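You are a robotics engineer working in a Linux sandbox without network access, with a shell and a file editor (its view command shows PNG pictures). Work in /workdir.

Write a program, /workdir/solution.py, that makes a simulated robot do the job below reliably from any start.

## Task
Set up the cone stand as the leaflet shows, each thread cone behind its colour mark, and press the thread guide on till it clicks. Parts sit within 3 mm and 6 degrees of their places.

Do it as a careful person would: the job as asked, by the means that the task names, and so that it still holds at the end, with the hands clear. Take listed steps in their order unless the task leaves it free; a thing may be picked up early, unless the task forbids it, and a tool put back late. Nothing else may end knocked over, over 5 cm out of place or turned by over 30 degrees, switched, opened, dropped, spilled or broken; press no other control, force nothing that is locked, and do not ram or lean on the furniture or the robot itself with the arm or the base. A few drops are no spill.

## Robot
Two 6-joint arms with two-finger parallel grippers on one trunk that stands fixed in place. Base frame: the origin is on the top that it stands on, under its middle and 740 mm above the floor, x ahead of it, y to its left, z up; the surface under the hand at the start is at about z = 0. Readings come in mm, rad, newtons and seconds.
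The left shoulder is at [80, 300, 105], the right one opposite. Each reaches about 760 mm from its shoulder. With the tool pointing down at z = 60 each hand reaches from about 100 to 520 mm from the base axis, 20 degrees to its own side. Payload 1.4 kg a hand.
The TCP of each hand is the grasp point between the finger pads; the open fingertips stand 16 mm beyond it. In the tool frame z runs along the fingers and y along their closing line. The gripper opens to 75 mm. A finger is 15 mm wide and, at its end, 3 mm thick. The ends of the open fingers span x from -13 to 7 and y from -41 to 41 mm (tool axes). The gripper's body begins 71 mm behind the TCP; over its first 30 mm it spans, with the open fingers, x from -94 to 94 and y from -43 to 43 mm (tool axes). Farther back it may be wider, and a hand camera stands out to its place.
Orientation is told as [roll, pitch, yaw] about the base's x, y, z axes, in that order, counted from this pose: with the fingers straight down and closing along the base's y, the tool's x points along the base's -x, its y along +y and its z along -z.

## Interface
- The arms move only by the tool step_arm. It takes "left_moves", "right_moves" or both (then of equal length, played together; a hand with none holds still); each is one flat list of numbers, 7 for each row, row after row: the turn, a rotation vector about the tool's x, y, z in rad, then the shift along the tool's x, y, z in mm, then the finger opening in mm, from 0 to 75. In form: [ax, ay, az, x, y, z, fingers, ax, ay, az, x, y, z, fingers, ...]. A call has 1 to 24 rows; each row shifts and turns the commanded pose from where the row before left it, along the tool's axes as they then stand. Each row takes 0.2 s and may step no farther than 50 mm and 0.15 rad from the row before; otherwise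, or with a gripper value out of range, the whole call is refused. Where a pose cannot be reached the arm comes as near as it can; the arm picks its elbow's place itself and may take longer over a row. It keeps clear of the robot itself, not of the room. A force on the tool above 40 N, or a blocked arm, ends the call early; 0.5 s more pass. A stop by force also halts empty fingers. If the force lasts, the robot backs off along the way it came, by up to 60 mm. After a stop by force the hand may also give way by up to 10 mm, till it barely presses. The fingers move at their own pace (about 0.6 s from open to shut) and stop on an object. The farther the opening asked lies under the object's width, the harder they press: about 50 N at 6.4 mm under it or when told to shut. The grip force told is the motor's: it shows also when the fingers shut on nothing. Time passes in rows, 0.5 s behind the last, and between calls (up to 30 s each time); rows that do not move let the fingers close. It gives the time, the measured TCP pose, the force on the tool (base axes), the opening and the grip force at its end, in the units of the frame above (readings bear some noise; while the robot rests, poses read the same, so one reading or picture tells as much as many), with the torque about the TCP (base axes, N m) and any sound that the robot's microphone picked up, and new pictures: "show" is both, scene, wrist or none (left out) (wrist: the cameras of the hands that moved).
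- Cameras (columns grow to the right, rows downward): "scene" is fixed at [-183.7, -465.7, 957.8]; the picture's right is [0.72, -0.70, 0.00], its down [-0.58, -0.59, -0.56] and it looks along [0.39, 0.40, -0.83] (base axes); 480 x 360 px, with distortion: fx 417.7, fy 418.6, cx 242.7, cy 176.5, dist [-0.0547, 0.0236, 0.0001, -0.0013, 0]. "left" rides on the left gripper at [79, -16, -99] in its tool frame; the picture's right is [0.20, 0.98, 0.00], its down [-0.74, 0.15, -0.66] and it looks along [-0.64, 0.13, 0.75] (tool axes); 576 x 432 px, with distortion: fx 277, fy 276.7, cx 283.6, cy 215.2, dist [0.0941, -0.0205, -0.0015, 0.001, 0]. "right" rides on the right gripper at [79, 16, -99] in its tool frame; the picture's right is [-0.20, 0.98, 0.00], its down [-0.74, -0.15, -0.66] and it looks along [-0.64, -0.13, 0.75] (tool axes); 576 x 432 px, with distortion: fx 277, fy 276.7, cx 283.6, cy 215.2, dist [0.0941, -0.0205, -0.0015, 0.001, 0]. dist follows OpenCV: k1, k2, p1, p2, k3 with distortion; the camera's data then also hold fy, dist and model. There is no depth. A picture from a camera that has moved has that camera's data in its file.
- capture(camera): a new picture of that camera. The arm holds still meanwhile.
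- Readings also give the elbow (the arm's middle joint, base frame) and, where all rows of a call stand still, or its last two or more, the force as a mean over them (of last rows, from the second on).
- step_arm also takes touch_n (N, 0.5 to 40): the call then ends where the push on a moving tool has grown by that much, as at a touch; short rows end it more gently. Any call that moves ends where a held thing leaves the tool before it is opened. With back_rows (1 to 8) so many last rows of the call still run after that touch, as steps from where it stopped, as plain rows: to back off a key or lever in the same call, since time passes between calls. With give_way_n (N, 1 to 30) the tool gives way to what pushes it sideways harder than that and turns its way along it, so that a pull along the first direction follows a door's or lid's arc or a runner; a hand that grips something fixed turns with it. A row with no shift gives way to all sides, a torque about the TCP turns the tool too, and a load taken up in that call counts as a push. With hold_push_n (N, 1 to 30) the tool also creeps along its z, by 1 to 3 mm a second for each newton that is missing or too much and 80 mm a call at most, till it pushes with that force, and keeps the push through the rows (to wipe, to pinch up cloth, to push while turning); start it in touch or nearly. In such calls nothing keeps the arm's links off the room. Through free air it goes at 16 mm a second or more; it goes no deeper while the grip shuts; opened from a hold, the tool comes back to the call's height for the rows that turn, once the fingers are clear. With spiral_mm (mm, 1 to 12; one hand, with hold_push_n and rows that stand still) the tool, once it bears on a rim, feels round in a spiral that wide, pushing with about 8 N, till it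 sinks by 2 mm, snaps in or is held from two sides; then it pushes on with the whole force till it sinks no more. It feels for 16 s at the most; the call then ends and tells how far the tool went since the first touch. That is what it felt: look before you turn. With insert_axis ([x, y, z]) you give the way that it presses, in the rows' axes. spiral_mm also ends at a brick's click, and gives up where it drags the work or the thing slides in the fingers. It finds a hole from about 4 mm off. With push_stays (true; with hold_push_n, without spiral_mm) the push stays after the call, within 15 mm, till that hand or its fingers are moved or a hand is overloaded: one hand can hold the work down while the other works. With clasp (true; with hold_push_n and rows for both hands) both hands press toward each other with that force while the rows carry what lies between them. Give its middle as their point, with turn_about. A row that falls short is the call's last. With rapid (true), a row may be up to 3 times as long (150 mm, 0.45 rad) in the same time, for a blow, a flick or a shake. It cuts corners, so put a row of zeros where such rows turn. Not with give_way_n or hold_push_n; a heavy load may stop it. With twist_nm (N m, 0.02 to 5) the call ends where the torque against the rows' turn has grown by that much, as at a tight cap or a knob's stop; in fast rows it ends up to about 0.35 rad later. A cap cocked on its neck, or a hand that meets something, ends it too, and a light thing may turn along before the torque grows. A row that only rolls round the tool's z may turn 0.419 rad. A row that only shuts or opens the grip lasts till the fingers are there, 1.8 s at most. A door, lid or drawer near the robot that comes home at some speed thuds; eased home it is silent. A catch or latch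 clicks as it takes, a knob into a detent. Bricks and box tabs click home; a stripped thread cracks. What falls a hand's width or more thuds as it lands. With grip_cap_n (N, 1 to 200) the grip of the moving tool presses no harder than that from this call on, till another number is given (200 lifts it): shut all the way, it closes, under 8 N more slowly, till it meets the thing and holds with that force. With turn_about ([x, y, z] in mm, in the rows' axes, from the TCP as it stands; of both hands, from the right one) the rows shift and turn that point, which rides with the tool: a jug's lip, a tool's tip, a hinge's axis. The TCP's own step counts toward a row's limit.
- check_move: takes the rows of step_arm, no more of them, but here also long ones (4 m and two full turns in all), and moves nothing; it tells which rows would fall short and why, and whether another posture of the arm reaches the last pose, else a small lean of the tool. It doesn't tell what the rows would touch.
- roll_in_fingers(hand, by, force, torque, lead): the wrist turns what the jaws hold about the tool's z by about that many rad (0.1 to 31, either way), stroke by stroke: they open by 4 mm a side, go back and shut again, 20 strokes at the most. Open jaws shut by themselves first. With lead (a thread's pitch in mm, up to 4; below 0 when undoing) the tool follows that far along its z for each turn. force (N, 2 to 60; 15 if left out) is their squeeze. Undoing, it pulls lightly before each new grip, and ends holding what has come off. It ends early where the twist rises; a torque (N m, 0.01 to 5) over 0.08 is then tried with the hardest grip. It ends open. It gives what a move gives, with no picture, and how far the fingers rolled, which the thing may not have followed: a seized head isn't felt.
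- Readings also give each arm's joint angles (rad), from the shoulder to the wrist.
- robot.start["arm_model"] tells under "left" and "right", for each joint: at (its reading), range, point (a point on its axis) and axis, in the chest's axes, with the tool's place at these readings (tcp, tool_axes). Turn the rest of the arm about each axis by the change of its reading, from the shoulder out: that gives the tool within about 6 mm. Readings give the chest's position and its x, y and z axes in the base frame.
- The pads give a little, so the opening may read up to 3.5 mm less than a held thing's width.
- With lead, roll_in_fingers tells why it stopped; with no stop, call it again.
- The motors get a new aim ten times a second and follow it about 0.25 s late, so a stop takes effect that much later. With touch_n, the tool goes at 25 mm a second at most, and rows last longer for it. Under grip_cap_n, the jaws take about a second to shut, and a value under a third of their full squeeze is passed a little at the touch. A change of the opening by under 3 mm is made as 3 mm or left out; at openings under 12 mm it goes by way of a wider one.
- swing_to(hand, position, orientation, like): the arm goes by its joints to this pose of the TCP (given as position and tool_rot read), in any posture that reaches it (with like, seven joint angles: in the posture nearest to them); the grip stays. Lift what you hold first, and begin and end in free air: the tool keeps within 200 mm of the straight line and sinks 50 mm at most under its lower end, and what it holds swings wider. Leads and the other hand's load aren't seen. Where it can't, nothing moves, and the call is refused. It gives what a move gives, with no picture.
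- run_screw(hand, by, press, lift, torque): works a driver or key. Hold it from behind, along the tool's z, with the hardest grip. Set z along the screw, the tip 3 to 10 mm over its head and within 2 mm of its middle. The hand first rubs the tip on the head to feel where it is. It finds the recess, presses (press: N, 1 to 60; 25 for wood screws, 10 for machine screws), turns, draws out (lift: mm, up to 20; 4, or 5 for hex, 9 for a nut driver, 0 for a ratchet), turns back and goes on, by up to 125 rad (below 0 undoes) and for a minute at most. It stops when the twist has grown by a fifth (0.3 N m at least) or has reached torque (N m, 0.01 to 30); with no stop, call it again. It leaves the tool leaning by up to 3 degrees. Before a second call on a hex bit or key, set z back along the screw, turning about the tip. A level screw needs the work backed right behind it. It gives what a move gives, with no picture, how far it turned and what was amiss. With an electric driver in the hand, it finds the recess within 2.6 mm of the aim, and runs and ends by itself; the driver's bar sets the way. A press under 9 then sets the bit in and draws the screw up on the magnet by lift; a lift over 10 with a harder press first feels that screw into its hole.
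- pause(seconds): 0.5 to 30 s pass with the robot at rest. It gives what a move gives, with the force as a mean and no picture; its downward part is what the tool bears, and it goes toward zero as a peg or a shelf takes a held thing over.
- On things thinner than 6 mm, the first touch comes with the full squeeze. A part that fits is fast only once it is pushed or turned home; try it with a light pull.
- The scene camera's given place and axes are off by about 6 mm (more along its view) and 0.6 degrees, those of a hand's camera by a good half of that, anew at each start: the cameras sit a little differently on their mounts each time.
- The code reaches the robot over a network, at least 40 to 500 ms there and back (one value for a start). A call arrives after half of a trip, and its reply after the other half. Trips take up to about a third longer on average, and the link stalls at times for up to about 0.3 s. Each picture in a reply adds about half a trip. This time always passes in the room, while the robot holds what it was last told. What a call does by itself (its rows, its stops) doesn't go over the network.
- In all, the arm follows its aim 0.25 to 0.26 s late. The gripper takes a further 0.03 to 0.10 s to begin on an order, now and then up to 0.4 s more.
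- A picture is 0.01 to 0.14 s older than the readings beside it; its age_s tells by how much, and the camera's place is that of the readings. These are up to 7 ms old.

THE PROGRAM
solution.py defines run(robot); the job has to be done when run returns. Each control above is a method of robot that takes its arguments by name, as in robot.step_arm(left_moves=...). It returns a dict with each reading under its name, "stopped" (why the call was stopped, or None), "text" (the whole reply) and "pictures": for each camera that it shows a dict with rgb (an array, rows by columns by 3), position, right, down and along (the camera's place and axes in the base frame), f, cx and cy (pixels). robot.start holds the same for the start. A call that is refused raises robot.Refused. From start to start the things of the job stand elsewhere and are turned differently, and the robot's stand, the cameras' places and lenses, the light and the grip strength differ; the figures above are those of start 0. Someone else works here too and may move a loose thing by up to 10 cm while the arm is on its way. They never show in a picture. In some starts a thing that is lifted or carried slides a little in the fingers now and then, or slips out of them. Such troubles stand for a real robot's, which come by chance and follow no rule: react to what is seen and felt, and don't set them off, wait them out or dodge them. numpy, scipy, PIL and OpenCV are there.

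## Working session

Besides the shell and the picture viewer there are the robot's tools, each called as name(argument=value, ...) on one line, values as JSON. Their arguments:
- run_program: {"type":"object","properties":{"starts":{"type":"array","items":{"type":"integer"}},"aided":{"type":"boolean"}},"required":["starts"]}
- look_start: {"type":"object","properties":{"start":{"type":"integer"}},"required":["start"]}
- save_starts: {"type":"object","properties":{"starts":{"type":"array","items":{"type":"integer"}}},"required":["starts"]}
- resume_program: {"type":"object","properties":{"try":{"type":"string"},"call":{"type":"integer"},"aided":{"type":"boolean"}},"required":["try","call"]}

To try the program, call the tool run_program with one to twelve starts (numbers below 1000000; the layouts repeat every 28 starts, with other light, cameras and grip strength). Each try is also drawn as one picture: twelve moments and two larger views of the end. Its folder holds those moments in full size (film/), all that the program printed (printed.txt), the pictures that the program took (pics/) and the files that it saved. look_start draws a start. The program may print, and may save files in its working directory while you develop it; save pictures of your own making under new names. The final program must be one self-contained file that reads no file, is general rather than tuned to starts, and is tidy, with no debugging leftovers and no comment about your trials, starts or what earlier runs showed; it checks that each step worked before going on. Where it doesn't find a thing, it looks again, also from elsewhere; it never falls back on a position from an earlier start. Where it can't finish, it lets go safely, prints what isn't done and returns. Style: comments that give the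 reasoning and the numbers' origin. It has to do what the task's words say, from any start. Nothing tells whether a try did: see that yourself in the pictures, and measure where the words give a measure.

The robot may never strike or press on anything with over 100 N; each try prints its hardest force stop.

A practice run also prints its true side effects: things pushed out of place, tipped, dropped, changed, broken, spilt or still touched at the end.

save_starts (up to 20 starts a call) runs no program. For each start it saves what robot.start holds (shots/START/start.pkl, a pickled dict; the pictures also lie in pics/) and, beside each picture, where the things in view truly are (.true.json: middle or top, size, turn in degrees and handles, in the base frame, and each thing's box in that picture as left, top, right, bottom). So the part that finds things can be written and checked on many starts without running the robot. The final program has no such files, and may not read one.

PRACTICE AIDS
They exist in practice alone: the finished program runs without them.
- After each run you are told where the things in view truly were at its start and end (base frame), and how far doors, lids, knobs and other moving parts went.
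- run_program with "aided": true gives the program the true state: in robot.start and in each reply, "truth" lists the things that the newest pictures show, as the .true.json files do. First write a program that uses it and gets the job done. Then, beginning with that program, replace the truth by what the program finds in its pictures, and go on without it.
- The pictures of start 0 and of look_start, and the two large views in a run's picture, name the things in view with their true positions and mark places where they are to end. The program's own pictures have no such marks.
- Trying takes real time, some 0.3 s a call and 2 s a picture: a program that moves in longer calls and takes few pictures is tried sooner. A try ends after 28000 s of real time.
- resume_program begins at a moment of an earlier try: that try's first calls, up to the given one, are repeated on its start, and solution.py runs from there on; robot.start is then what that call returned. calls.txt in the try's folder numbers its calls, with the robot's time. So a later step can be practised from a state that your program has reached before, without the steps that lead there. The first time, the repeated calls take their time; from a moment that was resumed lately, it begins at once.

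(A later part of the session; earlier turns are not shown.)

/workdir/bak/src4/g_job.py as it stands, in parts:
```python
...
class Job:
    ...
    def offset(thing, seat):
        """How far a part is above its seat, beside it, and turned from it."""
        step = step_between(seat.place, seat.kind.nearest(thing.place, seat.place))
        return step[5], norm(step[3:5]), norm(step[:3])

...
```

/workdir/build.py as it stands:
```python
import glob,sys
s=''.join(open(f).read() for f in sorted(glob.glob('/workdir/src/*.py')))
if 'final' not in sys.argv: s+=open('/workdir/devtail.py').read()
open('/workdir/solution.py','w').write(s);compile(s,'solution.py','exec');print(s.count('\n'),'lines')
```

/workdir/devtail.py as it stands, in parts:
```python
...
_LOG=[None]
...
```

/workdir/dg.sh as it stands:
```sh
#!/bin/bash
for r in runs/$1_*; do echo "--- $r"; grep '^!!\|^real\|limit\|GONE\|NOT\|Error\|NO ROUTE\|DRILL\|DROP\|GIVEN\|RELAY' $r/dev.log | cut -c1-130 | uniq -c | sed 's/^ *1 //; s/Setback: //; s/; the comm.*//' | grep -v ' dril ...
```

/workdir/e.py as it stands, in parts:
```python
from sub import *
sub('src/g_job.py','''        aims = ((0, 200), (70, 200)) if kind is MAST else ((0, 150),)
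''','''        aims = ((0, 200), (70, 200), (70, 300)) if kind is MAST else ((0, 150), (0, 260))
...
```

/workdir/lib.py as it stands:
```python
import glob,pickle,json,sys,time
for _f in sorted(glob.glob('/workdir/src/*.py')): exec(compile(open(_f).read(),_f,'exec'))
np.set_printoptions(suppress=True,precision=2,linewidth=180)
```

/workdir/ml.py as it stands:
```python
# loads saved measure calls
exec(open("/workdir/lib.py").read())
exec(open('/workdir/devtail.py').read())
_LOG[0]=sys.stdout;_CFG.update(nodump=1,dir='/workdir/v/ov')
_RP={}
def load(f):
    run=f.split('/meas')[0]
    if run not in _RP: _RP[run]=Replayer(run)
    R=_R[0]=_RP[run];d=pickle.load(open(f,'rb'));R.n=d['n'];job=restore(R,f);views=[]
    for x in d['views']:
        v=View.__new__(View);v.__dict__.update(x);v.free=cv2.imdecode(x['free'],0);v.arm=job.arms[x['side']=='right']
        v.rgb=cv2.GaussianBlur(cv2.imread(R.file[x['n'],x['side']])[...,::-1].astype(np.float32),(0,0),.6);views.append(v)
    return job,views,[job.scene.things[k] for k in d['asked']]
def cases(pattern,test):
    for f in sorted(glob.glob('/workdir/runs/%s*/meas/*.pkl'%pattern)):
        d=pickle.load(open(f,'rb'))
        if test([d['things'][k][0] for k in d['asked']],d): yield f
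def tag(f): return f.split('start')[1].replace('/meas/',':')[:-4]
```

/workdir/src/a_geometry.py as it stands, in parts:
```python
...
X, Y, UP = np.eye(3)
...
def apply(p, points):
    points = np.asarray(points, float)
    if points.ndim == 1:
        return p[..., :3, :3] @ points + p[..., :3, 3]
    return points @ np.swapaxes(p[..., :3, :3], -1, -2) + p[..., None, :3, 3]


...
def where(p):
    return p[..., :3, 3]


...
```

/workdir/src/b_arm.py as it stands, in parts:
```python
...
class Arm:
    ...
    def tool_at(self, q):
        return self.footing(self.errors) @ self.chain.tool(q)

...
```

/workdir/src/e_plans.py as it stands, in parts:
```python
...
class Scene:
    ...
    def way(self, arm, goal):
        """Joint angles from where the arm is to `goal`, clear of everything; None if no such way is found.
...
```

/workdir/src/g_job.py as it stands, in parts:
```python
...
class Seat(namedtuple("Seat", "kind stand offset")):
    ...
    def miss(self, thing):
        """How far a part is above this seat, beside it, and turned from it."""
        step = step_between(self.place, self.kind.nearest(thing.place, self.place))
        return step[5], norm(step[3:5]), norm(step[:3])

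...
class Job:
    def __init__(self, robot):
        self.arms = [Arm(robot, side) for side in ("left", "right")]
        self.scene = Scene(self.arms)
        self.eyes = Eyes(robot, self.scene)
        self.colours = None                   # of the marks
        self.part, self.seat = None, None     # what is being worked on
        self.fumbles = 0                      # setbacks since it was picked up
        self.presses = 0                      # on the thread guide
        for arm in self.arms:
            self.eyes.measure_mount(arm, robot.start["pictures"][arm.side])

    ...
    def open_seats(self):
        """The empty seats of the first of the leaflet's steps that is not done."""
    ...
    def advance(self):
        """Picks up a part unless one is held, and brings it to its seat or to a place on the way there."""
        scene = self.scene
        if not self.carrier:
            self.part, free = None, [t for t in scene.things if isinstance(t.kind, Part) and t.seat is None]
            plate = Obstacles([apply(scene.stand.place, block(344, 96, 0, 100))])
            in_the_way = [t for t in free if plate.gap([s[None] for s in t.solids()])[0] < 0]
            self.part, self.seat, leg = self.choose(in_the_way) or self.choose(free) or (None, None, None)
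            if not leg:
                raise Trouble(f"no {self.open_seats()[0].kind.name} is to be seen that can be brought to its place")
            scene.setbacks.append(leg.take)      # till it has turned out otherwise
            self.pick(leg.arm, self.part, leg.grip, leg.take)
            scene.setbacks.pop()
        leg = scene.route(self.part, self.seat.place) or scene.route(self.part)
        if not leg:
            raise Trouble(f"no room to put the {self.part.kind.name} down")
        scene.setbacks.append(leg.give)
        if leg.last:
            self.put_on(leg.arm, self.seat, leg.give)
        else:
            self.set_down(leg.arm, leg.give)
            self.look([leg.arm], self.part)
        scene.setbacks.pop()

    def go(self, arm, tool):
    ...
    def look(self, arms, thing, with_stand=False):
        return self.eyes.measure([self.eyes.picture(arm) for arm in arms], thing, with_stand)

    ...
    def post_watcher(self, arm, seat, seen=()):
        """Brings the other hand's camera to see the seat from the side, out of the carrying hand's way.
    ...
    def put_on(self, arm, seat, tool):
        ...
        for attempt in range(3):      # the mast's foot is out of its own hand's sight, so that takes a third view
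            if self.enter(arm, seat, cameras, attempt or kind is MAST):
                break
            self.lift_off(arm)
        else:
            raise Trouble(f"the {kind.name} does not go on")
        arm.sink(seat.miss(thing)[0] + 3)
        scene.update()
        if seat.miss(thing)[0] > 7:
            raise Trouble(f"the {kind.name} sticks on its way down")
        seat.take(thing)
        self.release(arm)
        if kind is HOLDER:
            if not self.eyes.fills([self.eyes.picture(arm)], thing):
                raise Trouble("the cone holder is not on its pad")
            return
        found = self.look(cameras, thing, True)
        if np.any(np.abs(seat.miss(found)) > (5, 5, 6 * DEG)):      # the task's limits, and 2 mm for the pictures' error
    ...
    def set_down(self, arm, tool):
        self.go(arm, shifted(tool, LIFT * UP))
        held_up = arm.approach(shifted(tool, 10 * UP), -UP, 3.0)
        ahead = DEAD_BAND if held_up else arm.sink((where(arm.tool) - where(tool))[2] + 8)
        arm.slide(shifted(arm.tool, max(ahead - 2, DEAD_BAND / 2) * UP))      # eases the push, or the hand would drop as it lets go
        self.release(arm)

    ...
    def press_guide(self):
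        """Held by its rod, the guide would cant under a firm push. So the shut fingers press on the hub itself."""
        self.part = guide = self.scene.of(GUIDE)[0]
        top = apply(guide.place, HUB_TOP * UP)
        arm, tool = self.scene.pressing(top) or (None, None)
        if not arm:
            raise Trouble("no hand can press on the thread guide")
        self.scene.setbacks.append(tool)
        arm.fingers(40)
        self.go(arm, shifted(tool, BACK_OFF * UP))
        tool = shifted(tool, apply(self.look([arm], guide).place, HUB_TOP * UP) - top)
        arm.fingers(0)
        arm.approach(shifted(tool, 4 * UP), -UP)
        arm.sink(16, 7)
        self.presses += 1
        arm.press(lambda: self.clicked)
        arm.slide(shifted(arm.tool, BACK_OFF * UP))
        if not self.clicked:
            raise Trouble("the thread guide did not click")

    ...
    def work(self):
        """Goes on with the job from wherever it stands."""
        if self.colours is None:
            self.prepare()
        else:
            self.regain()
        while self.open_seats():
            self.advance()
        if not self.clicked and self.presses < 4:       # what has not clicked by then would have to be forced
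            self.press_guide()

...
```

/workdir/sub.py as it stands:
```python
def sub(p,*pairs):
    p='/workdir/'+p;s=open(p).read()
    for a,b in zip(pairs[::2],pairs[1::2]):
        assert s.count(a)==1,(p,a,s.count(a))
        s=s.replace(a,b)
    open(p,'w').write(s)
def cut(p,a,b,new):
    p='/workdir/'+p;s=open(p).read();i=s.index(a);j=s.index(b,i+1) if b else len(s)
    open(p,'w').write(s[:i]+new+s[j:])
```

```bash
cd /workdir; export OMP_NUM_THREADS=1; cat > /tmp/e2.py <<'E'
exec(open('sub.py').read())
sub('src/g_job.py','''        self.presses = 0                      # on the thread guide
''','''        self.legs_left = 60                   # for 14 parts, of which a few need two or three legs
        self.presses_left = 4                 # a guide that has not clicked by then would have to be forced
''','''        scene = self.scene
        if not self.carrier:
            self.part, free''','''        scene = self.scene
        self.legs_left -= 1
        if not self.carrier:
            self.part, free''','''            self.put_on(leg.arm, self.seat, leg.give)
        else:
            self.set_down(leg.arm, leg.give)
            self.look([leg.arm], self.part)
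        scene.setbacks.pop()
''','''            self.put_on(leg.arm, self.seat, leg.give)
            scene.setbacks.pop()
        else:       # this one stays on the list: should it gain nothing, it is not done over again
            self.set_down(leg.arm, leg.give)
            self.look([leg.arm], self.part)
''','''        if seat.miss(thing)[0] > 7:
''','''        if seat.miss(thing)[0] > 16:      # the hand may wedge it on the last bit, which it then slides down by itself
''','''        self.presses += 1
''','''        self.presses_left -= 1
''','''        while self.open_seats():
            self.advance()
        if not self.clicked and self.presses < 4:       # what has not clicked by then would have to be forced
''','''        while self.open_seats() and self.legs_left:
            self.advance()
        if not (self.open_seats() or self.clicked) and self.presses_left:
''')
E
python3 /tmp/e2.py; cat > w3.py <<'E'
exec(open('ml.py').read())
import re
P=lambda *a:(sys.stdout.write(' '.join(map(str,a))+'\n'),sys.stdout.flush())
_LOG[0]=open('/dev/null','w')
for r in sorted(glob.glob('runs/02[5-7]_*')+glob.glob('runs/03*')):
  txt=open(r+'/dev.log').read();last=None
  for m in re.finditer(r'watcher False.*\n(?:.*\n)*?.*see #(\d+) v1 base',txt):
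    f='/workdir/%s/meas/%03d.pkl'%(r,int(m[1]))
    try: job,views,th=load(f)
    except Exception as e: continue
    sc=job.scene;arm=job.carrier
    if not arm: continue
    seat=min([s for s in job.open_seats() if s.kind is arm.load.kind],key=lambda s:s.miss(arm.load)[1],default=None)
    if seat is None or (seat.kind,seat.offset[0,3])==last: continue
    last=seat.kind,seat.offset[0,3];got=[]
    def travel(a,goal):
        ok=sc.way(a,goal) is not None
        if ok: got.append(where(a.tool_at(goal)@a.mount)-apply(seat.place,seat.kind.depth*UP))
        return ok
    job.eyes.travel=travel;t=time.time()
    P(tag(f),arm.side,seat.kind.name,seat.offset[0,3],job.post_watcher(arm,seat),np.round(got),'own',(where(arm.camera)-apply(seat.place,seat.kind.depth*UP)).round(),'%.1fs'%(time.time()-t))
E
python3 w3.py
```

```text
130:126 left felt pad 54.0 True [[ -20. -204.   95.]] own [-60.  94. 101.] 1.2s
130:494 left blue thread cone 132.0 True [[-102. -111.  147.]] own [-40. 123. 111.] 0.6s
140:074 left felt pad 54.0 True [[  87. -303.  107.]] own [-87.  15. 131.] 1.6s
168:137 left felt pad 54.0 True [[  86. -303.  108.]] own [-12. 100. 121.] 2.2s
168:241 left cone holder 132.0 False [] own [-49. 110. 112.] 1.5s
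168:592 left thread guide 0.0 True [[  90. -184.   37.]] own [-30. 101.  98.] 0.8s
224:116 left felt pad 54.0 True [[-125. -179.  133.]] own [-51. 119.  91.] 1.2s
224:325 left cone holder 132.0 False [] own [-47. 114. 113.] 1.3s
224:675 left thread guide 0.0 True [[  54. -201.   21.]] own [-23. 106.  91.] 0.8s
```

```bash
cd /workdir; export OMP_NUM_THREADS=1; head -30 fake.py; timeout 500 python3 fake.py 033_start224 033_start236 2>&1 | tail -12 | cut -c1-200; python3 build.py; cat devcfg.json
```

```text
# runs the job's logic on a perfect robot, from a snapshot
exec(open("/workdir/lib.py").read())
exec(open('/workdir/devtail.py').read())
_LOG[0]=sys.stdout;_CFG.update(dir='/workdir/v/ov',nodump=1)
class Fake(Replayer):
    def __init__(s): s.n=0;s.start=None;s.rows=0
    def step_arm(s,**k):
        s.n+=1;r=dict(stopped=None,clock=s.rows*.2)
        for a in s.job.arms:
            p,w=a.reading,a.width
            for row in np.reshape(k.get(a.side+'_moves',[]),(-1,7)): p=nudged(p,row[:6]);w=row[6];s.rows+=1
            if 'grip_cap_n' in k and a.side+'_moves' in k: w=s.want
            elif a.load: w=a.width
            r.update({a.side+'_position':where(p),a.side+'_tool_rot':Rotation.from_matrix((p@inverse(DOWNWARD))[:3,:3]).as_euler('xyz'),a.side+'_opening':w,a.side+'_gripper_force':20.*bool(a.load),a.side+'_force':[0,0,0]})
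        return r
def fakejob(f):
    R=_R[0]=Fake();job=R.job=restore(R,f);job.eyes.picture=lambda arm:job.scene.update();job.eyes.fills=lambda *a:True
    job.eyes.measure=lambda v,t,*a:(job.scene.update(),setattr(t,'place',shifted(t.place,max(0,-np.vstack(t.solids())[:,2].min())*UP)),t)[2];job.eyes.search=lambda *a,**k:None
    return job
_pick=Job.pick
def pick(self,arm,thing,grip,tool): _R[0].want=thing.kind.shut or grip.width;_pick(self,arm,thing,grip,tool)
Job.pick=pick
Arm.press=lambda self,done:setattr(self,'heard','snap')
_L=L
def L(*a):
    if not ' '.join(map(str,a[:2])).startswith(('  appr','  sink','  grip','  watcher True')): _L(*a)
if __name__=='__main__' and sys.argv[0]=='fake.py':
  for run in sys.argv[1:]:
    f=min(glob.glob('/workdir/runs/%s*/snap/*.pkl'%run),key=lambda f:int(f.split('/')[-1][:-4]));job=fakejob(f);L(run);_CFG["troubles"]=0
    for k in range(2):
== #127 241s cone holder [365.   8.   6.] -> [54.  0. 20.] right cost 0.0 tilt 33  0.1s
== #152 286s cone holder [444.  -0.   4.] -> [-54.   0.  20.] right cost 0.0 tilt 24  0.1s
== #176 331s cone holder [574. 138.   1.] -> [-132.    0.   20.] left cost 1.1 tilt 35  0.1s
== #200 370s yellow thread cone [ 397. -466.    8.] -> [-132.    0.   20.] right cost 0.0 tilt 18  0.2s
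== #224 414s green thread cone [ 317. -576.    8.] -> [-54.   0.  20.] right cost 0.0 tilt 18  0.2s
== #248 460s red thread cone [ 413. -562.    8.] -> [54.  0. 20.] right cost 0.0 tilt 18  0.2s
== #273 507s blue thread cone [ 302. -481.    8.] -> [132.   0.  20.] right cost 0.0 tilt 18  0.2s
== #297 550s mast [423.  46.   8.] -> [ 0.  0. 12.] right cost 0.8 tilt 40  0.4s
== #324 603s thread guide [ 410. -212.    9.] -> [  0.   0. 190.] right cost 3.7 tilt 9 RELAY [168. -64.  31.] 2.3s
  set down #346 [168. -64.  31.]
== #346 638s thread guide [170. -90.   0.] -> [  0.   0. 190.] right cost 0.8 tilt 29  0.1s
Done.
2154 lines
{"draw":1,"most":12,"secs":4800}
```

run_program(starts=[252,255,257,259,260,261,262,265,274,277,278,279])

```text
start 252: the program ran to its end; ended at 1474 s after 631 calls; force stops 0; side effects: none; picture: runs/034_start252/film.png
truly, at the start (base frame, mm): cone stand base middle [183.0, -70.0, 42.0], turned -91.0 degrees; flat mast middle [319.0, 193.0, 106.0], turned -91.0 degrees; felt pad middle [168.0, 347.0, 19.0], turned -91.0 degrees; cone holder middle [243.0, 270.0, 29.0], turned -91.0 degrees; yellow thread cone middle [282.0, -340.0, 61.0], turned -70.0 degrees; felt pad middle [167.0, 271.0, 19.0], turned -91.0 degrees; cone holder middle [273.0, 202.0, 29.0], turned -118.0 degrees; green thread cone middle [225.0, -463.0, 61.0], turned -70.0 degrees; felt pad middle [167.0, 195.0, 19.0], turned -91.0 degrees; cone holder middle [369.0, 348.0, 26.0], turned -47.0 degrees; red thread cone middle [315.0, -430.0, 61.0], turned -70.0 degrees; felt pad middle [244.0, 346.0, 19.0], turned -91.0 degrees; cone holder middle [367.0, 283.0, 26.0], turned -97.0 degrees; blue thread cone middle [192.0, -373.0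, 61.0], turned -70.0 degrees; thread guide middle [285.0, -15.0, 22.0], turned 83.0 degrees; pad and holder board middle [243.0, 270.0, 17.0], turned -91.0 degrees
truly, at the end (base frame, mm): cone stand base middle [183.0, -70.0, 42.0], turned -91.0 degrees; flat mast middle [183.0, -70.0, 110.0], turned -91.0 degrees; yellow thread cone middle [185.0, 62.0, 73.0], turned 10.0 degrees; felt pad middle [185.0, 62.0, 16.0], turned 178.0 degrees; green thread cone middle [184.0, -16.0, 73.0], turned 33.0 degrees; felt pad middle [181.0, -202.0, 16.0], turned -46.0 degrees; red thread cone middle [182.0, -124.0, 73.0], turned 15.0 degrees; felt pad middle [183.0, -124.0, 16.0], turned 106.0 degrees; blue thread cone middle [180.0, -201.0, 73.0], turned 6.0 degrees; thread guide middle [183.0, -70.0, 204.0], turned 90.0 degrees; thread cone board middle [254.0, -402.0, 12.0], turned -70.0 degrees; pad and holder board middle [243.0, 270.0, 17.0], turned -91.0 degrees; folded teal t-shirt middle [206.0, 726.0, 30.0], turned -89.0 degrees; folded teal t-shirt middle [212.0, 731.0, 10.0], turned -91.0 degrees
Done.

start 255: the program ran to its end; ended at 1380 s after 651 calls; force stops 0; side effects: none; picture: runs/034_start255/film.png
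truly, at the start (base frame, mm): cone stand base middle [285.0, -120.0, 42.0], turned -85.0 degrees; flat mast middle [412.0, 147.0, 106.0], turned -90.0 degrees; felt pad middle [261.0, 300.0, 19.0], turned -90.0 degrees; cone holder middle [334.0, 201.0, 29.0], turned 92.0 degrees; yellow thread cone middle [431.0, -419.0, 61.0], turned -102.0 degrees; felt pad middle [261.0, 224.0, 19.0], turned -90.0 degrees; cone holder middle [336.0, 148.0, 29.0], turned -90.0 degrees; green thread cone middle [316.0, -492.0, 61.0], turned -102.0 degrees; felt pad middle [260.0, 148.0, 19.0], turned -90.0 degrees; cone holder middle [441.0, 328.0, 29.0], turned 139.0 degrees; red thread cone middle [410.0, -512.0, 61.0], turned -102.0 degrees; felt pad middle [337.0, 300.0, 19.0], turned -90.0 degrees; cone holder middle [436.0, 187.0, 29.0], turned 169.0 degrees; blue thread cone middle [337.0, -398.0, 61.0], turned -102.0 degrees; thread guide middle [410.0, -69.0, 22.0], turned -88.0 degrees; thread cone board middle [373.0, -455.0, 12.0], turned -102.0 degrees
truly, at the end (base frame, mm): cone stand base middle [285.0, -120.0, 42.0], turned -85.0 degrees; flat mast middle [285.0, -120.0, 110.0], turned -85.0 degrees; felt pad middle [280.0, -66.0, 16.0], turned -146.0 degrees; yellow thread cone middle [274.0, 12.0, 73.0], turned -30.0 degrees; green thread cone middle [279.0, -66.0, 73.0], turned -12.0 degrees; red thread cone middle [290.0, -173.0, 73.0], turned -40.0 degrees; felt pad middle [273.0, 11.0, 16.0], turned -145.0 degrees; blue thread cone middle [297.0, -250.0, 73.0], turned -82.0 degrees; thread guide middle [285.0, -120.0, 204.0], turned -86.0 degrees; thread cone board middle [373.0, -455.0, 12.0], turned -102.0 degrees; folded teal t-shirt middle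 [306.0, 676.0, 30.0], turned -89.0 degrees; folded teal t-shirt middle [312.0, 681.0, 10.0], turned -91.0 degrees; pad and holder board middle [336.0, 224.0, 17.0], turned -90.0 degrees
Done.

start 257: the program ran to its end; ended at 1228 s after 591 calls; force stops 0; side effects: none; picture: runs/034_start257/film.png
truly, at the start (base frame, mm): cone stand base middle [287.0, -84.0, 42.0], turned -94.0 degrees; flat mast middle [425.0, 149.0, 106.0], turned -90.0 degrees; felt pad middle [273.0, 301.0, 19.0], turned -90.0 degrees; cone holder middle [349.0, 225.0, 29.0], turned -90.0 degrees; yellow thread cone middle [409.0, -386.0, 61.0], turned -114.0 degrees; felt pad middle [273.0, 225.0, 19.0], turned -90.0 degrees; cone holder middle [349.0, 149.0, 29.0], turned -90.0 degrees; green thread cone middle [283.0, -435.0, 61.0], turned -114.0 degrees; felt pad middle [273.0, 149.0, 19.0], turned -90.0 degrees; cone holder middle [458.0, 352.0, 25.0], turned -96.0 degrees; red thread cone middle [370.0, -474.0, 61.0], turned -114.0 degrees; felt pad middle [349.0, 301.0, 19.0], turned -90.0 degrees; cone holder middle [403.0, 195.0, 29.0], turned 87.0 degrees; blue thread cone middle [321.0, -347.0, 61.0], turned -114.0 degrees; thread guide middle [403.0, -81.0, 22.0], turned -82.0 degrees; pad and holder board middle [349.0, 225.0, 17.0], turned -90.0 degrees
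truly, at the end (base frame, mm): cone stand base middle [287.0, -84.0, 42.0], turned -94.0 degrees; flat mast middle [287.0, -84.0, 110.0], turned -94.0 degrees; yellow thread cone middle [296.0, 48.0, 73.0], turned -49.0 degrees; felt pad middle [284.0, -138.0, 16.0], turned -109.0 degrees; green thread cone middle [291.0, -31.0, 73.0], turned -28.0 degrees; felt pad middle [278.0, -215.0, 16.0], turned -171.0 degrees; red thread cone middle [285.0, -140.0, 73.0], turned -42.0 degrees; blue thread cone middle [279.0, -216.0, 73.0], turned -71.0 degrees; thread guide middle [287.0, -84.0, 204.0], turned -94.0 degrees; thread cone board middle [346.0, -411.0, 12.0], turned -114.0 degrees; folded teal t-shirt middle [306.0, 676.0, 30.0], turned -89.0 degrees; folded teal t-shirt middle [312.0, 681.0, 10.0], turned -91.0 degrees; pad and holder board middle [348.0, 227.0, 17.0], turned -90.0 degrees
Done.

start 259: the program ran to its end; ended at 1299 s after 616 calls; force stops 0; side effects: none; picture: runs/034_start259/film.png
truly, at the start (base frame, mm): cone stand base middle [287.0, -188.0, 42.0], turned -96.0 degrees; flat mast middle [406.0, 50.0, 106.0], turned -91.0 degrees; felt pad middle [257.0, 204.0, 19.0], turned -91.0 degrees; cone holder middle [332.0, 127.0, 29.0], turned -91.0 degrees; yellow thread cone middle [391.0, -518.0, 61.0], turned -103.0 degrees; felt pad middle [256.0, 128.0, 19.0], turned -91.0 degrees; cone holder middle [330.0, 51.0, 29.0], turned -91.0 degrees; green thread cone middle [277.0, -591.0, 61.0], turned -103.0 degrees; felt pad middle [254.0, 52.0, 19.0], turned -91.0 degrees; cone holder middle [462.0, 223.0, 25.0], turned -64.0 degrees; red thread cone middle [370.0, -612.0, 61.0], turned -103.0 degrees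; felt pad middle [333.0, 203.0, 19.0], turned -91.0 degrees; cone holder middle [385.0, 98.0, 29.0], turned -164.0 degrees; blue thread cone middle [298.0, -497.0, 61.0], turned -103.0 degrees; thread guide middle [434.0, -195.0, 20.0], turned -113.0 degrees; guide rest middle [420.0, -250.0, 14.0], turned -99.0 degrees
truly, at the end (base frame, mm): cone stand base middle [287.0, -188.0, 42.0], turned -96.0 degrees; flat mast middle [287.0, -188.0, 110.0], turned -96.0 degrees; felt pad middle [293.0, -134.0, 16.0], turned -156.0 degrees; yellow thread cone middle [301.0, -56.0, 73.0], turned -23.0 degrees; felt pad middle [282.0, -241.0, 16.0], turned -154.0 degrees; green thread cone middle [292.0, -133.0, 73.0], turned -13.0 degrees; red thread cone middle [282.0, -241.0, 73.0], turned -46.0 degrees; felt pad middle [301.0, -56.0, 16.0], turned -126.0 degrees; blue thread cone middle [274.0, -321.0, 73.0], turned -65.0 degrees; thread guide middle [287.0, -188.0, 204.0], turned -96.0 degrees; folded teal t-shirt middle [306.0, 576.0, 30.0], turned -89.0 degrees; folded teal t-shirt middle [312.0, 581.0, 10.0], turned -91.0 degrees; thread cone board middle [334.0, -554.0, 12.0], turned -103.0 degrees; guide rest middle [420.0, -250.0, 14.0], turned -99.0 degrees; pad and holder board middle [331.0, 129.0, 17.0], turned -91.0 degrees
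Done.

start 260: the program ran to its end; ended at 1285 s after 616 calls; force stops 0; side effects: none; picture: runs/034_start260/film.png
truly, at the start (base frame, mm): cone stand base middle [281.0, -93.0, 42.0], turned -77.0 degrees; flat mast middle [404.0, 158.0, 106.0], turned -93.0 degrees; felt pad middle [260.0, 318.0, 19.0], turned -93.0 degrees; cone holder middle [352.0, 225.0, 29.0], turned 131.0 degrees; yellow thread cone middle [378.0, -356.0, 61.0], turned -80.0 degrees; felt pad middle [256.0, 242.0, 19.0], turned -93.0 degrees; cone holder middle [364.0, 166.0, 29.0], turned -99.0 degrees; green thread cone middle [301.0, -468.0, 61.0], turned -80.0 degrees; felt pad middle [252.0, 166.0, 19.0], turned -93.0 degrees; cone holder middle [453.0, 348.0, 26.0], turned 105.0 degrees; red thread cone middle [395.0, -450.0, 61.0], turned -80.0 degrees; felt pad middle [336.0, 314.0, 19.0], turned -93.0 degrees; cone holder middle [440.0, 262.0, 29.0], turned -30.0 degrees; blue thread cone middle [283.0, -373.0, 61.0], turned -80.0 degrees; thread guide middle [437.0, -103.0, 22.0], turned -108.0 degrees; pad and holder board middle [332.0, 238.0, 17.0], turned -93.0 degrees
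truly, at the end (base frame, mm): cone stand base middle [281.0, -93.0, 42.0], turned -77.0 degrees; flat mast middle [281.0, -93.0, 110.0], turned -77.0 degrees; yellow thread cone middle [251.0, 35.0, 73.0], turned -5.0 degrees; green thread cone middle [269.0, -40.0, 73.0], turned 17.0 degrees; red thread cone middle [294.0, -146.0, 73.0], turned -21.0 degrees; felt pad middle [251.0, 35.0, 16.0], turned -121.0 degrees; blue thread cone middle [313.0, -222.0, 73.0], turned -38.0 degrees; thread guide middle [281.0, -93.0, 204.0], turned -76.0 degrees; thread cone board middle [339.0, -412.0, 12.0], turned -80.0 degrees; folded teal t-shirt middle [306.0, 676.0, 30.0], turned -89.0 degrees; folded teal t-shirt middle [312.0, 681.0, 10.0], turned -91.0 degrees; pad and holder board middle [332.0, 238.0, 17.0], turned -93.0 degrees
Done.

start 261: the program ran to its end; ended at 1351 s after 644 calls; force stops 0; side effects: none; picture: runs/034_start261/film.png
truly, at the start (base frame, mm): cone stand base middle [286.0, -127.0, 42.0], turned -91.0 degrees; flat mast middle [425.0, 99.0, 106.0], turned -90.0 degrees; felt pad middle [273.0, 251.0, 19.0], turned -90.0 degrees; cone holder middle [349.0, 175.0, 29.0], turned -90.0 degrees; yellow thread cone middle [413.0, -418.0, 61.0], turned -109.0 degrees; felt pad middle [273.0, 175.0, 19.0], turned -90.0 degrees; green thread cone middle [291.0, -476.0, 61.0], turned -109.0 degrees; cone holder middle [438.0, 316.0, 16.0], turned -175.0 degrees; red thread cone middle [381.0, -508.0, 61.0], turned -109.0 degrees; felt pad middle [349.0, 251.0, 19.0], turned -90.0 degrees; cone holder middle [425.0, 175.0, 29.0], turned -90.0 degrees; blue thread cone middle [323.0, -386.0, 61.0], turned -109.0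 degrees; thread guide middle [434.0, -110.0, 22.0], turned -93.0 degrees; thread cone board middle [352.0, -447.0, 12.0], turned -109.0 degrees; pad and holder board middle [349.0, 175.0, 17.0], turned -90.0 degrees; folded teal t-shirt middle [306.0, 626.0, 30.0], turned -89.0 degrees
truly, at the end (base frame, mm): cone stand base middle [286.0, -127.0, 42.0], turned -91.0 degrees; flat mast middle [286.0, -127.0, 110.0], turned -91.0 degrees; felt pad middle [287.0, -73.0, 16.0], turned -151.0 degrees; yellow thread cone middle [289.0, 6.0, 73.0], turned -28.0 degrees; felt pad middle [285.0, -181.0, 16.0], turned -136.0 degrees; green thread cone middle [288.0, -73.0, 73.0], turned -19.0 degrees; felt pad middle [285.0, -259.0, 16.0], turned -166.0 degrees; red thread cone middle [287.0, -181.0, 73.0], turned -41.0 degrees; felt pad middle [288.0, 5.0, 16.0], turned -121.0 degrees; blue thread cone middle [286.0, -259.0, 73.0], turned -83.0 degrees; thread guide middle [286.0, -127.0, 204.0], turned -91.0 degrees; thread cone board middle [352.0, -447.0, 12.0], turned -109.0 degrees; folded teal t-shirt middle [306.0, 626.0, 30.0], turned -89.0 degrees; folded teal t-shirt middle [312.0, 631.0, 10.0], turned -91.0 degrees; pad and holder board middle [350.0, 175.0, 17.0], turned -90.0 degrees
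Done.

start 262: the program ran to its end; ended at 1587 s after 628 calls; force stops 0; side effects: none; picture: runs/034_start262/film.png
truly, at the start (base frame, mm): cone stand base middle [307.0, -148.0, 42.0], turned 85.0 degrees; flat mast middle [421.0, 111.0, 106.0], turned -84.0 degrees; felt pad middle [254.0, 247.0, 19.0], turned -84.0 degrees; cone holder middle [337.0, 179.0, 29.0], turned -84.0 degrees; yellow thread cone middle [403.0, -455.0, 61.0], turned -81.0 degrees; felt pad middle [262.0, 171.0, 19.0], turned -84.0 degrees; cone holder middle [345.0, 103.0, 29.0], turned -84.0 degrees; green thread cone middle [323.0, -565.0, 61.0], turned -81.0 degrees; felt pad middle [270.0, 95.0, 19.0], turned -84.0 degrees; cone holder middle [458.0, 272.0, 25.0], turned -15.0 degrees; red thread cone middle [418.0, -550.0, 61.0], turned -81.0 degrees; felt pad middle [329.0, 255.0, 19.0], turned -84.0 degrees; cone holder middle [465.0, 179.0, 25.0], turned 59.0 degrees; blue thread cone middle [308.0, -470.0, 61.0], turned -81.0 degrees; thread guide middle [434.0, -176.0, 22.0], turned 90.0 degrees; pad and holder board middle [337.0, 179.0, 17.0], turned -84.0 degrees
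truly, at the end (base frame, mm): cone stand base middle [307.0, -148.0, 42.0], turned 85.0 degrees; flat mast middle [307.0, -148.0, 110.0], turned -95.0 degrees; felt pad middle [295.0, -279.0, 16.0], turned -170.0 degrees; yellow thread cone middle [296.0, -279.0, 73.0], turned -44.0 degrees; felt pad middle [302.0, -201.0, 16.0], turned -141.0 degrees; green thread cone middle [303.0, -202.0, 73.0], turned -19.0 degrees; felt pad middle [312.0, -94.0, 16.0], turned -94.0 degrees; red thread cone middle [313.0, -93.0, 73.0], turned -29.0 degrees; felt pad middle [319.0, -16.0, 16.0], turned -125.0 degrees; blue thread cone middle [320.0, -15.0, 73.0], turned -28.0 degrees; thread guide middle [307.0, -148.0, 204.0], turned 84.0 degrees; thread cone board middle [363.0, -510.0, 12.0], turned -81.0 degrees; pad and holder board middle [337.0, 180.0, 17.0], turned -84.0 degrees; guide rest middle [414.0, -150.0, 14.0], turned -90.0 degrees
Done.

start 265: the program ran to its end; ended at 1407 s after 676 calls; force stops 0; side effects: none; picture: runs/034_start265/film.png
truly, at the start (base frame, mm): cone stand base middle [230.0, -203.0, 42.0], turned -94.0 degrees; flat mast middle [374.0, 60.0, 106.0], turned -88.0 degrees; felt pad middle [216.0, 206.0, 19.0], turned -88.0 degrees; cone holder middle [422.0, 69.0, 26.0], turned 11.0 degrees; yellow thread cone middle [327.0, -473.0, 61.0], turned -100.0 degrees; felt pad middle [219.0, 130.0, 19.0], turned -88.0 degrees; cone holder middle [326.0, 40.0, 29.0], turned -171.0 degrees; green thread cone middle [217.0, -552.0, 61.0], turned -100.0 degrees; felt pad middle [222.0, 55.0, 19.0], turned -88.0 degrees; cone holder middle [368.0, 212.0, 29.0], turned -88.0 degrees; red thread cone middle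 [311.0, -568.0, 61.0], turned -100.0 degrees; felt pad middle [292.0, 209.0, 19.0], turned -88.0 degrees; cone holder middle [419.0, 136.0, 26.0], turned 168.0 degrees; blue thread cone middle [233.0, -457.0, 61.0], turned -100.0 degrees; thread guide middle [380.0, -169.0, 22.0], turned -87.0 degrees; cone stand leaflet middle [552.0, -217.0, 133.0], turned -88.0 degrees
truly, at the end (base frame, mm): cone stand base middle [230.0, -203.0, 42.0], turned -94.0 degrees; flat mast middle [229.0, -203.0, 110.0], turned -94.0 degrees; felt pad middle [220.0, -334.0, 16.0], turned 150.0 degrees; yellow thread cone middle [240.0, -71.0, 73.0], turned -7.0 degrees; felt pad middle [226.0, -256.0, 16.0], turned 162.0 degrees; green thread cone middle [235.0, -149.0, 73.0], turned 3.0 degrees; felt pad middle [233.0, -149.0, 16.0], turned -123.0 degrees; red thread cone middle [227.0, -258.0, 73.0], turned -56.0 degrees; felt pad middle [239.0, -71.0, 16.0], turned -124.0 degrees; blue thread cone middle [220.0, -335.0, 73.0], turned -91.0 degrees; thread guide middle [229.0, -203.0, 204.0], turned -95.0 degrees; thread cone board middle [272.0, -513.0, 12.0], turned -100.0 degrees; folded teal t-shirt middle [256.0, 576.0, 30.0], turned -89.0 degrees; folded teal t-shirt middle [262.0, 581.0, 10.0], turned -91.0 degrees; pad and holder board middle [294.0, 134.0, 17.0], turned -88.0 degrees; guide rest middle [379.0, -169.0, 14.0], turned -87.0 degrees
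Done.

start 274: the program ran to its end; ended at 1376 s after 605 calls; force stops 0; side effects: none; picture: runs/034_start274/film.png
truly, at the start (base frame, mm): cone stand base middle [295.0, -183.0, 42.0], turned -84.0 degrees; flat mast middle [408.0, 51.0, 106.0], turned -90.0 degrees; felt pad middle [255.0, 202.0, 19.0], turned -90.0 degrees; cone holder middle [332.0, 126.0, 29.0], turned -90.0 degrees; yellow thread cone middle [380.0, -510.0, 61.0], turned -95.0 degrees; felt pad middle [256.0, 126.0, 19.0], turned -90.0 degrees; cone holder middle [419.0, 101.0, 29.0], turned -178.0 degrees; green thread cone middle [275.0, -597.0, 61.0], turned -95.0 degrees; felt pad middle [256.0, 50.0, 19.0], turned -90.0 degrees; cone holder middle [399.0, 231.0, 29.0], turned -119.0 degrees; red thread cone middle [371.0, -606.0, 61.0], turned -95.0 degrees; felt pad middle [331.0, 202.0, 19.0], turned -90.0 degrees; cone holder middle [460.0, 4.0, 25.0], turned 180.0 degrees; blue thread cone middle [284.0, -502.0, 61.0], turned -95.0 degrees; thread guide middle [438.0, -172.0, 22.0], turned -97.0 degrees; guide rest middle [436.0, -197.0, 14.0], turned -92.0 degrees
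truly, at the end (base frame, mm): cone stand base middle [295.0, -183.0, 42.0], turned -84.0 degrees; flat mast middle [295.0, -183.0, 110.0], turned -84.0 degrees; felt pad middle [307.0, -314.0, 16.0], turned -159.0 degrees; yellow thread cone middle [282.0, -53.0, 73.0], turned -20.0 degrees; felt pad middle [300.0, -237.0, 16.0], turned -144.0 degrees; green thread cone middle [289.0, -130.0, 73.0], turned -11.0 degrees; felt pad middle [290.0, -130.0, 16.0], turned -100.0 degrees; red thread cone middle [302.0, -237.0, 73.0], turned -38.0 degrees; felt pad middle [282.0, -51.0, 16.0], turned -115.0 degrees; blue thread cone middle [308.0, -314.0, 73.0], turned -58.0 degrees; thread guide middle [294.0, -183.0, 204.0], turned -85.0 degrees; folded teal t-shirt middle [306.0, 576.0, 30.0], turned -89.0 degrees; folded teal t-shirt middle [312.0, 581.0, 10.0], turned -91.0 degrees; thread cone board middle [327.0, -554.0, 12.0], turned -95.0 degrees; pad and holder board middle [332.0, 126.0, 17.0], turned -90.0 degrees; guide rest middle [436.0, -197.0, 14.0], turned -92.0 degrees
Done.

start 277: the program ran to its end; ended at 1266 s after 587 calls; force stops 0; side effects: none; picture: runs/034_start277/film.png
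truly, at the start (base frame, mm): cone stand base middle [292.0, -38.0, 42.0], turned -100.0 degrees; flat mast middle [402.0, 200.0, 106.0], turned -93.0 degrees; felt pad middle [259.0, 360.0, 19.0], turned -93.0 degrees; cone holder middle [331.0, 280.0, 29.0], turned -93.0 degrees; yellow thread cone middle [377.0, -348.0, 61.0], turned -77.0 degrees; felt pad middle [255.0, 284.0, 19.0], turned -93.0 degrees; cone holder middle [362.0, 217.0, 29.0], turned 71.0 degrees; green thread cone middle [306.0, -463.0, 61.0], turned -77.0 degrees; felt pad middle [251.0, 208.0, 19.0], turned -93.0 degrees; cone holder middle [463.0, 348.0, 25.0], turned 53.0 degrees; red thread cone middle [399.0, -441.0, 61.0], turned -77.0 degrees; felt pad middle [335.0, 356.0, 19.0], turned -93.0 degrees; cone holder middle [426.0, 283.0, 29.0], turned 78.0 degrees; blue thread cone middle [284.0, -370.0, 61.0], turned -77.0 degrees; thread guide middle [430.0, -102.0, 22.0], turned -92.0 degrees; pad and holder board middle [331.0, 280.0, 17.0], turned -93.0 degrees
truly, at the end (base frame, mm): cone stand base middle [292.0, -38.0, 42.0], turned -100.0 degrees; flat mast middle [291.0, -38.0, 110.0], turned -100.0 degrees; felt pad middle [301.0, 16.0, 16.0], turned -133.0 degrees; yellow thread cone middle [316.0, 93.0, 73.0], turned -25.0 degrees; felt pad middle [282.0, -91.0, 16.0], turned -176.0 degrees; green thread cone middle [303.0, 15.0, 73.0], turned 7.0 degrees; felt pad middle [268.0, -168.0, 16.0], turned -114.0 degrees; red thread cone middle [282.0, -92.0, 73.0], turned -4.0 degrees; felt pad middle [315.0, 92.0, 16.0], turned -130.0 degrees; blue thread cone middle [267.0, -168.0, 73.0], turned -22.0 degrees; thread guide middle [291.0, -38.0, 204.0], turned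 -100.0 degrees; thread cone board middle [342.0, -405.0, 12.0], turned -77.0 degrees; pad and holder board middle [330.0, 280.0, 17.0], turned -93.0 degrees; folded teal t-shirt middle [306.0, 726.0, 30.0], turned -89.0 degrees; folded teal t-shirt middle [312.0, 731.0, 10.0], turned -91.0 degrees
Done.

start 278: the program ran to its end; ended at 1322 s after 591 calls; force stops 0; side effects: none; picture: runs/034_start278/film.png
truly, at the start (base frame, mm): cone stand base middle [287.0, -163.0, 42.0], turned -86.0 degrees; flat mast middle [427.0, 88.0, 106.0], turned -94.0 degrees; felt pad middle [286.0, 250.0, 19.0], turned -94.0 degrees; cone holder middle [345.0, 132.0, 29.0], turned 141.0 degrees; yellow thread cone middle [436.0, -470.0, 61.0], turned -92.0 degrees; felt pad middle [280.0, 174.0, 19.0], turned -94.0 degrees; cone holder middle [335.0, 62.0, 29.0], turned 170.0 degrees; green thread cone middle [337.0, -563.0, 61.0], turned -92.0 degrees; felt pad middle [275.0, 98.0, 19.0], turned -94.0 degrees; cone holder middle [437.0, 240.0, 29.0], turned -94.0 degrees; red thread cone middle [433.0, -566.0, 61.0], turned -92.0 degrees; felt pad middle [361.0, 245.0, 19.0], turned -94.0 degrees; cone holder middle [432.0, 164.0, 29.0], turned -94.0 degrees; blue thread cone middle [340.0, -467.0, 61.0], turned -92.0 degrees; thread guide middle [435.0, -114.0, 22.0], turned -96.0 degrees; thread cone board middle [386.0, -516.0, 12.0], turned -92.0 degrees
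truly, at the end (base frame, mm): cone stand base middle [287.0, -163.0, 42.0], turned -86.0 degrees; flat mast middle [287.0, -163.0, 110.0], turned -86.0 degrees; yellow thread cone middle [277.0, -30.0, 73.0], turned -15.0 degrees; green thread cone middle [284.0, -108.0, 73.0], turned -23.0 degrees; red thread cone middle [290.0, -217.0, 73.0], turned -36.0 degrees; felt pad middle [278.0, -31.0, 16.0], turned -132.0 degrees; blue thread cone middle [297.0, -295.0, 73.0], turned -65.0 degrees; thread guide middle [287.0, -163.0, 204.0], turned -86.0 degrees; folded teal t-shirt middle [306.0, 626.0, 30.0], turned -89.0 degrees; thread cone board middle [386.0, -516.0, 12.0], turned -92.0 degrees; folded teal t-shirt middle [312.0, 631.0, 10.0], turned -91.0 degrees; pad and holder board middle [355.0, 170.0, 17.0], turned -94.0 degrees
Done.

start 279: the program ran to its end; ended at 1496 s after 601 calls; force stops 0; side effects: none; picture: runs/034_start279/film.png
truly, at the start (base frame, mm): cone stand base middle [281.0, -136.0, 42.0], turned -95.0 degrees; flat mast middle [425.0, 99.0, 106.0], turned -90.0 degrees; felt pad middle [273.0, 251.0, 19.0], turned -90.0 degrees; cone holder middle [419.0, 274.0, 29.0], turned -128.0 degrees; yellow thread cone middle [431.0, -435.0, 61.0], turned -91.0 degrees; felt pad middle [273.0, 175.0, 19.0], turned -90.0 degrees; cone holder middle [345.0, 75.0, 29.0], turned -174.0 degrees; green thread cone middle [334.0, -529.0, 61.0], turned -91.0 degrees; felt pad middle [273.0, 99.0, 19.0], turned -90.0 degrees; cone holder middle [422.0, 46.0, 25.0], turned -92.0 degrees; red thread cone middle [430.0, -531.0, 61.0], turned -91.0 degrees; felt pad middle [349.0, 251.0, 19.0], turned -90.0 degrees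; cone holder middle [419.0, 210.0, 29.0], turned -24.0 degrees; blue thread cone middle [335.0, -433.0, 61.0], turned -91.0 degrees; thread guide middle [422.0, -191.0, 22.0], turned -99.0 degrees; pad and holder board middle [349.0, 175.0, 17.0], turned -90.0 degrees
truly, at the end (base frame, mm): cone stand base middle [281.0, -136.0, 42.0], turned -95.0 degrees; flat mast middle [281.0, -137.0, 110.0], turned -95.0 degrees; felt pad middle [277.0, -190.0, 16.0], turned -123.0 degrees; green thread cone middle [287.0, -81.0, 73.0], turned -11.0 degrees; felt pad middle [270.0, -268.0, 16.0], turned -154.0 degrees; red thread cone middle [278.0, -190.0, 73.0], turned -38.0 degrees; felt pad middle [292.0, -5.0, 16.0], turned -111.0 degrees; blue thread cone middle [271.0, -269.0, 73.0], turned -51.0 degrees; thread guide middle [281.0, -137.0, 204.0], turned -95.0 degrees; folded teal t-shirt middle [306.0, 626.0, 30.0], turned -89.0 degrees; thread cone board middle [382.0, -482.0, 12.0], turned -91.0 degrees; folded teal t-shirt middle [312.0, 631.0, 10.0], turned -91.0 degrees; pad and holder board middle [348.0, 175.0, 17.0], turned -90.0 degrees; guide rest middle [419.0, -192.0, 14.0], turned -99.0 degrees
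Done.
```

```bash
cd /workdir; ./dg.sh 034 | cut -c1-160; ls runs/034_start279/ runs/034_start279/film | head -40
```

```text
--- runs/034_start252
!! #122 the left arm stopped in row 2 (left hand): the held thing left the tool
!! #631 Done.
real 1815 s cpu 123 s calls 631
--- runs/034_start255
== #285 685s cone holder [428. 186.   7.] -> [-54.   0.  20.] left cost 3.6 tilt 2 RELAY [140.  -1.  31.] 1.0s
  NOT ENTERED
!! #651 Done.
real 1726 s cpu 128 s calls 651
--- runs/034_start257
!! #591 Done.
real 1573 s cpu 121 s calls 591
--- runs/034_start259
!! #318 the cone holder is not where it was
  GONE cone holder [456. 216.   4.] cone holder [458.6 220.5   3. ] y-0.3 l19.0 s0.13 n8
!! #616 Done.
real 1612 s cpu 112 s calls 616
--- runs/034_start260
!! #215 the cone holder is not where it was
  GONE cone holder [348. 215.   9.] cone holder [349.5 214.4   9.9] y0.0 l1.9 s0.03 n2
!! #616 Done.
real 1610 s cpu 119 s calls 616
--- runs/034_start261
== #337 762s cone holder [430. 288.  19.] -> [-132.    0.   20.] left cost 8.7 tilt 42 RELAY [138.   7.  37.] 0.6s
!! #644 Done.
real 1709 s cpu 132 s calls 644
--- runs/034_start262
!! #362 the right arm stopped in row 5 (right hand): the held thing left the tool
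!! #628 Done.
real 1920 s cpu 126 s calls 628
--- runs/034_start265
!! #566 the right arm stopped in row 4 (right hand): the held thing left the tool
== #588 1240s thread guide [ 361. -150.   18.] -> [  0.   0. 190.] right cost 8.1 tilt 16 RELAY [118. 113.  20.] 2.7s
!! #676 Done.
real 1752 s cpu 126 s calls 676
--- runs/034_start274
!! #605 Done.
real 1672 s cpu 113 s calls 605
--- runs/034_start277
!! #587 Done.
real 1567 s cpu 113 s calls 587
--- runs/034_start278
!! #591 Done.
real 1637 s cpu 113 s calls 591
--- runs/034_start279
  NOT ENTERED
!! #601 Done.
real 1787 s cpu 116 s calls 601
runs/034_start279/:
calls.pkl
calls.txt
cfg.json
dev.log
film
film.png
meas
ov
pics
printed.txt
snap
solution.py

runs/034_start279/film:
00_0s.png
01_51s.png
02_114s.png
03_152s.png
04_247s.png
05_347s.png
06_488s.png
07_681s.png
08_942s.png
09_1103s.png
10_1292s.png
11_1496s.png
```

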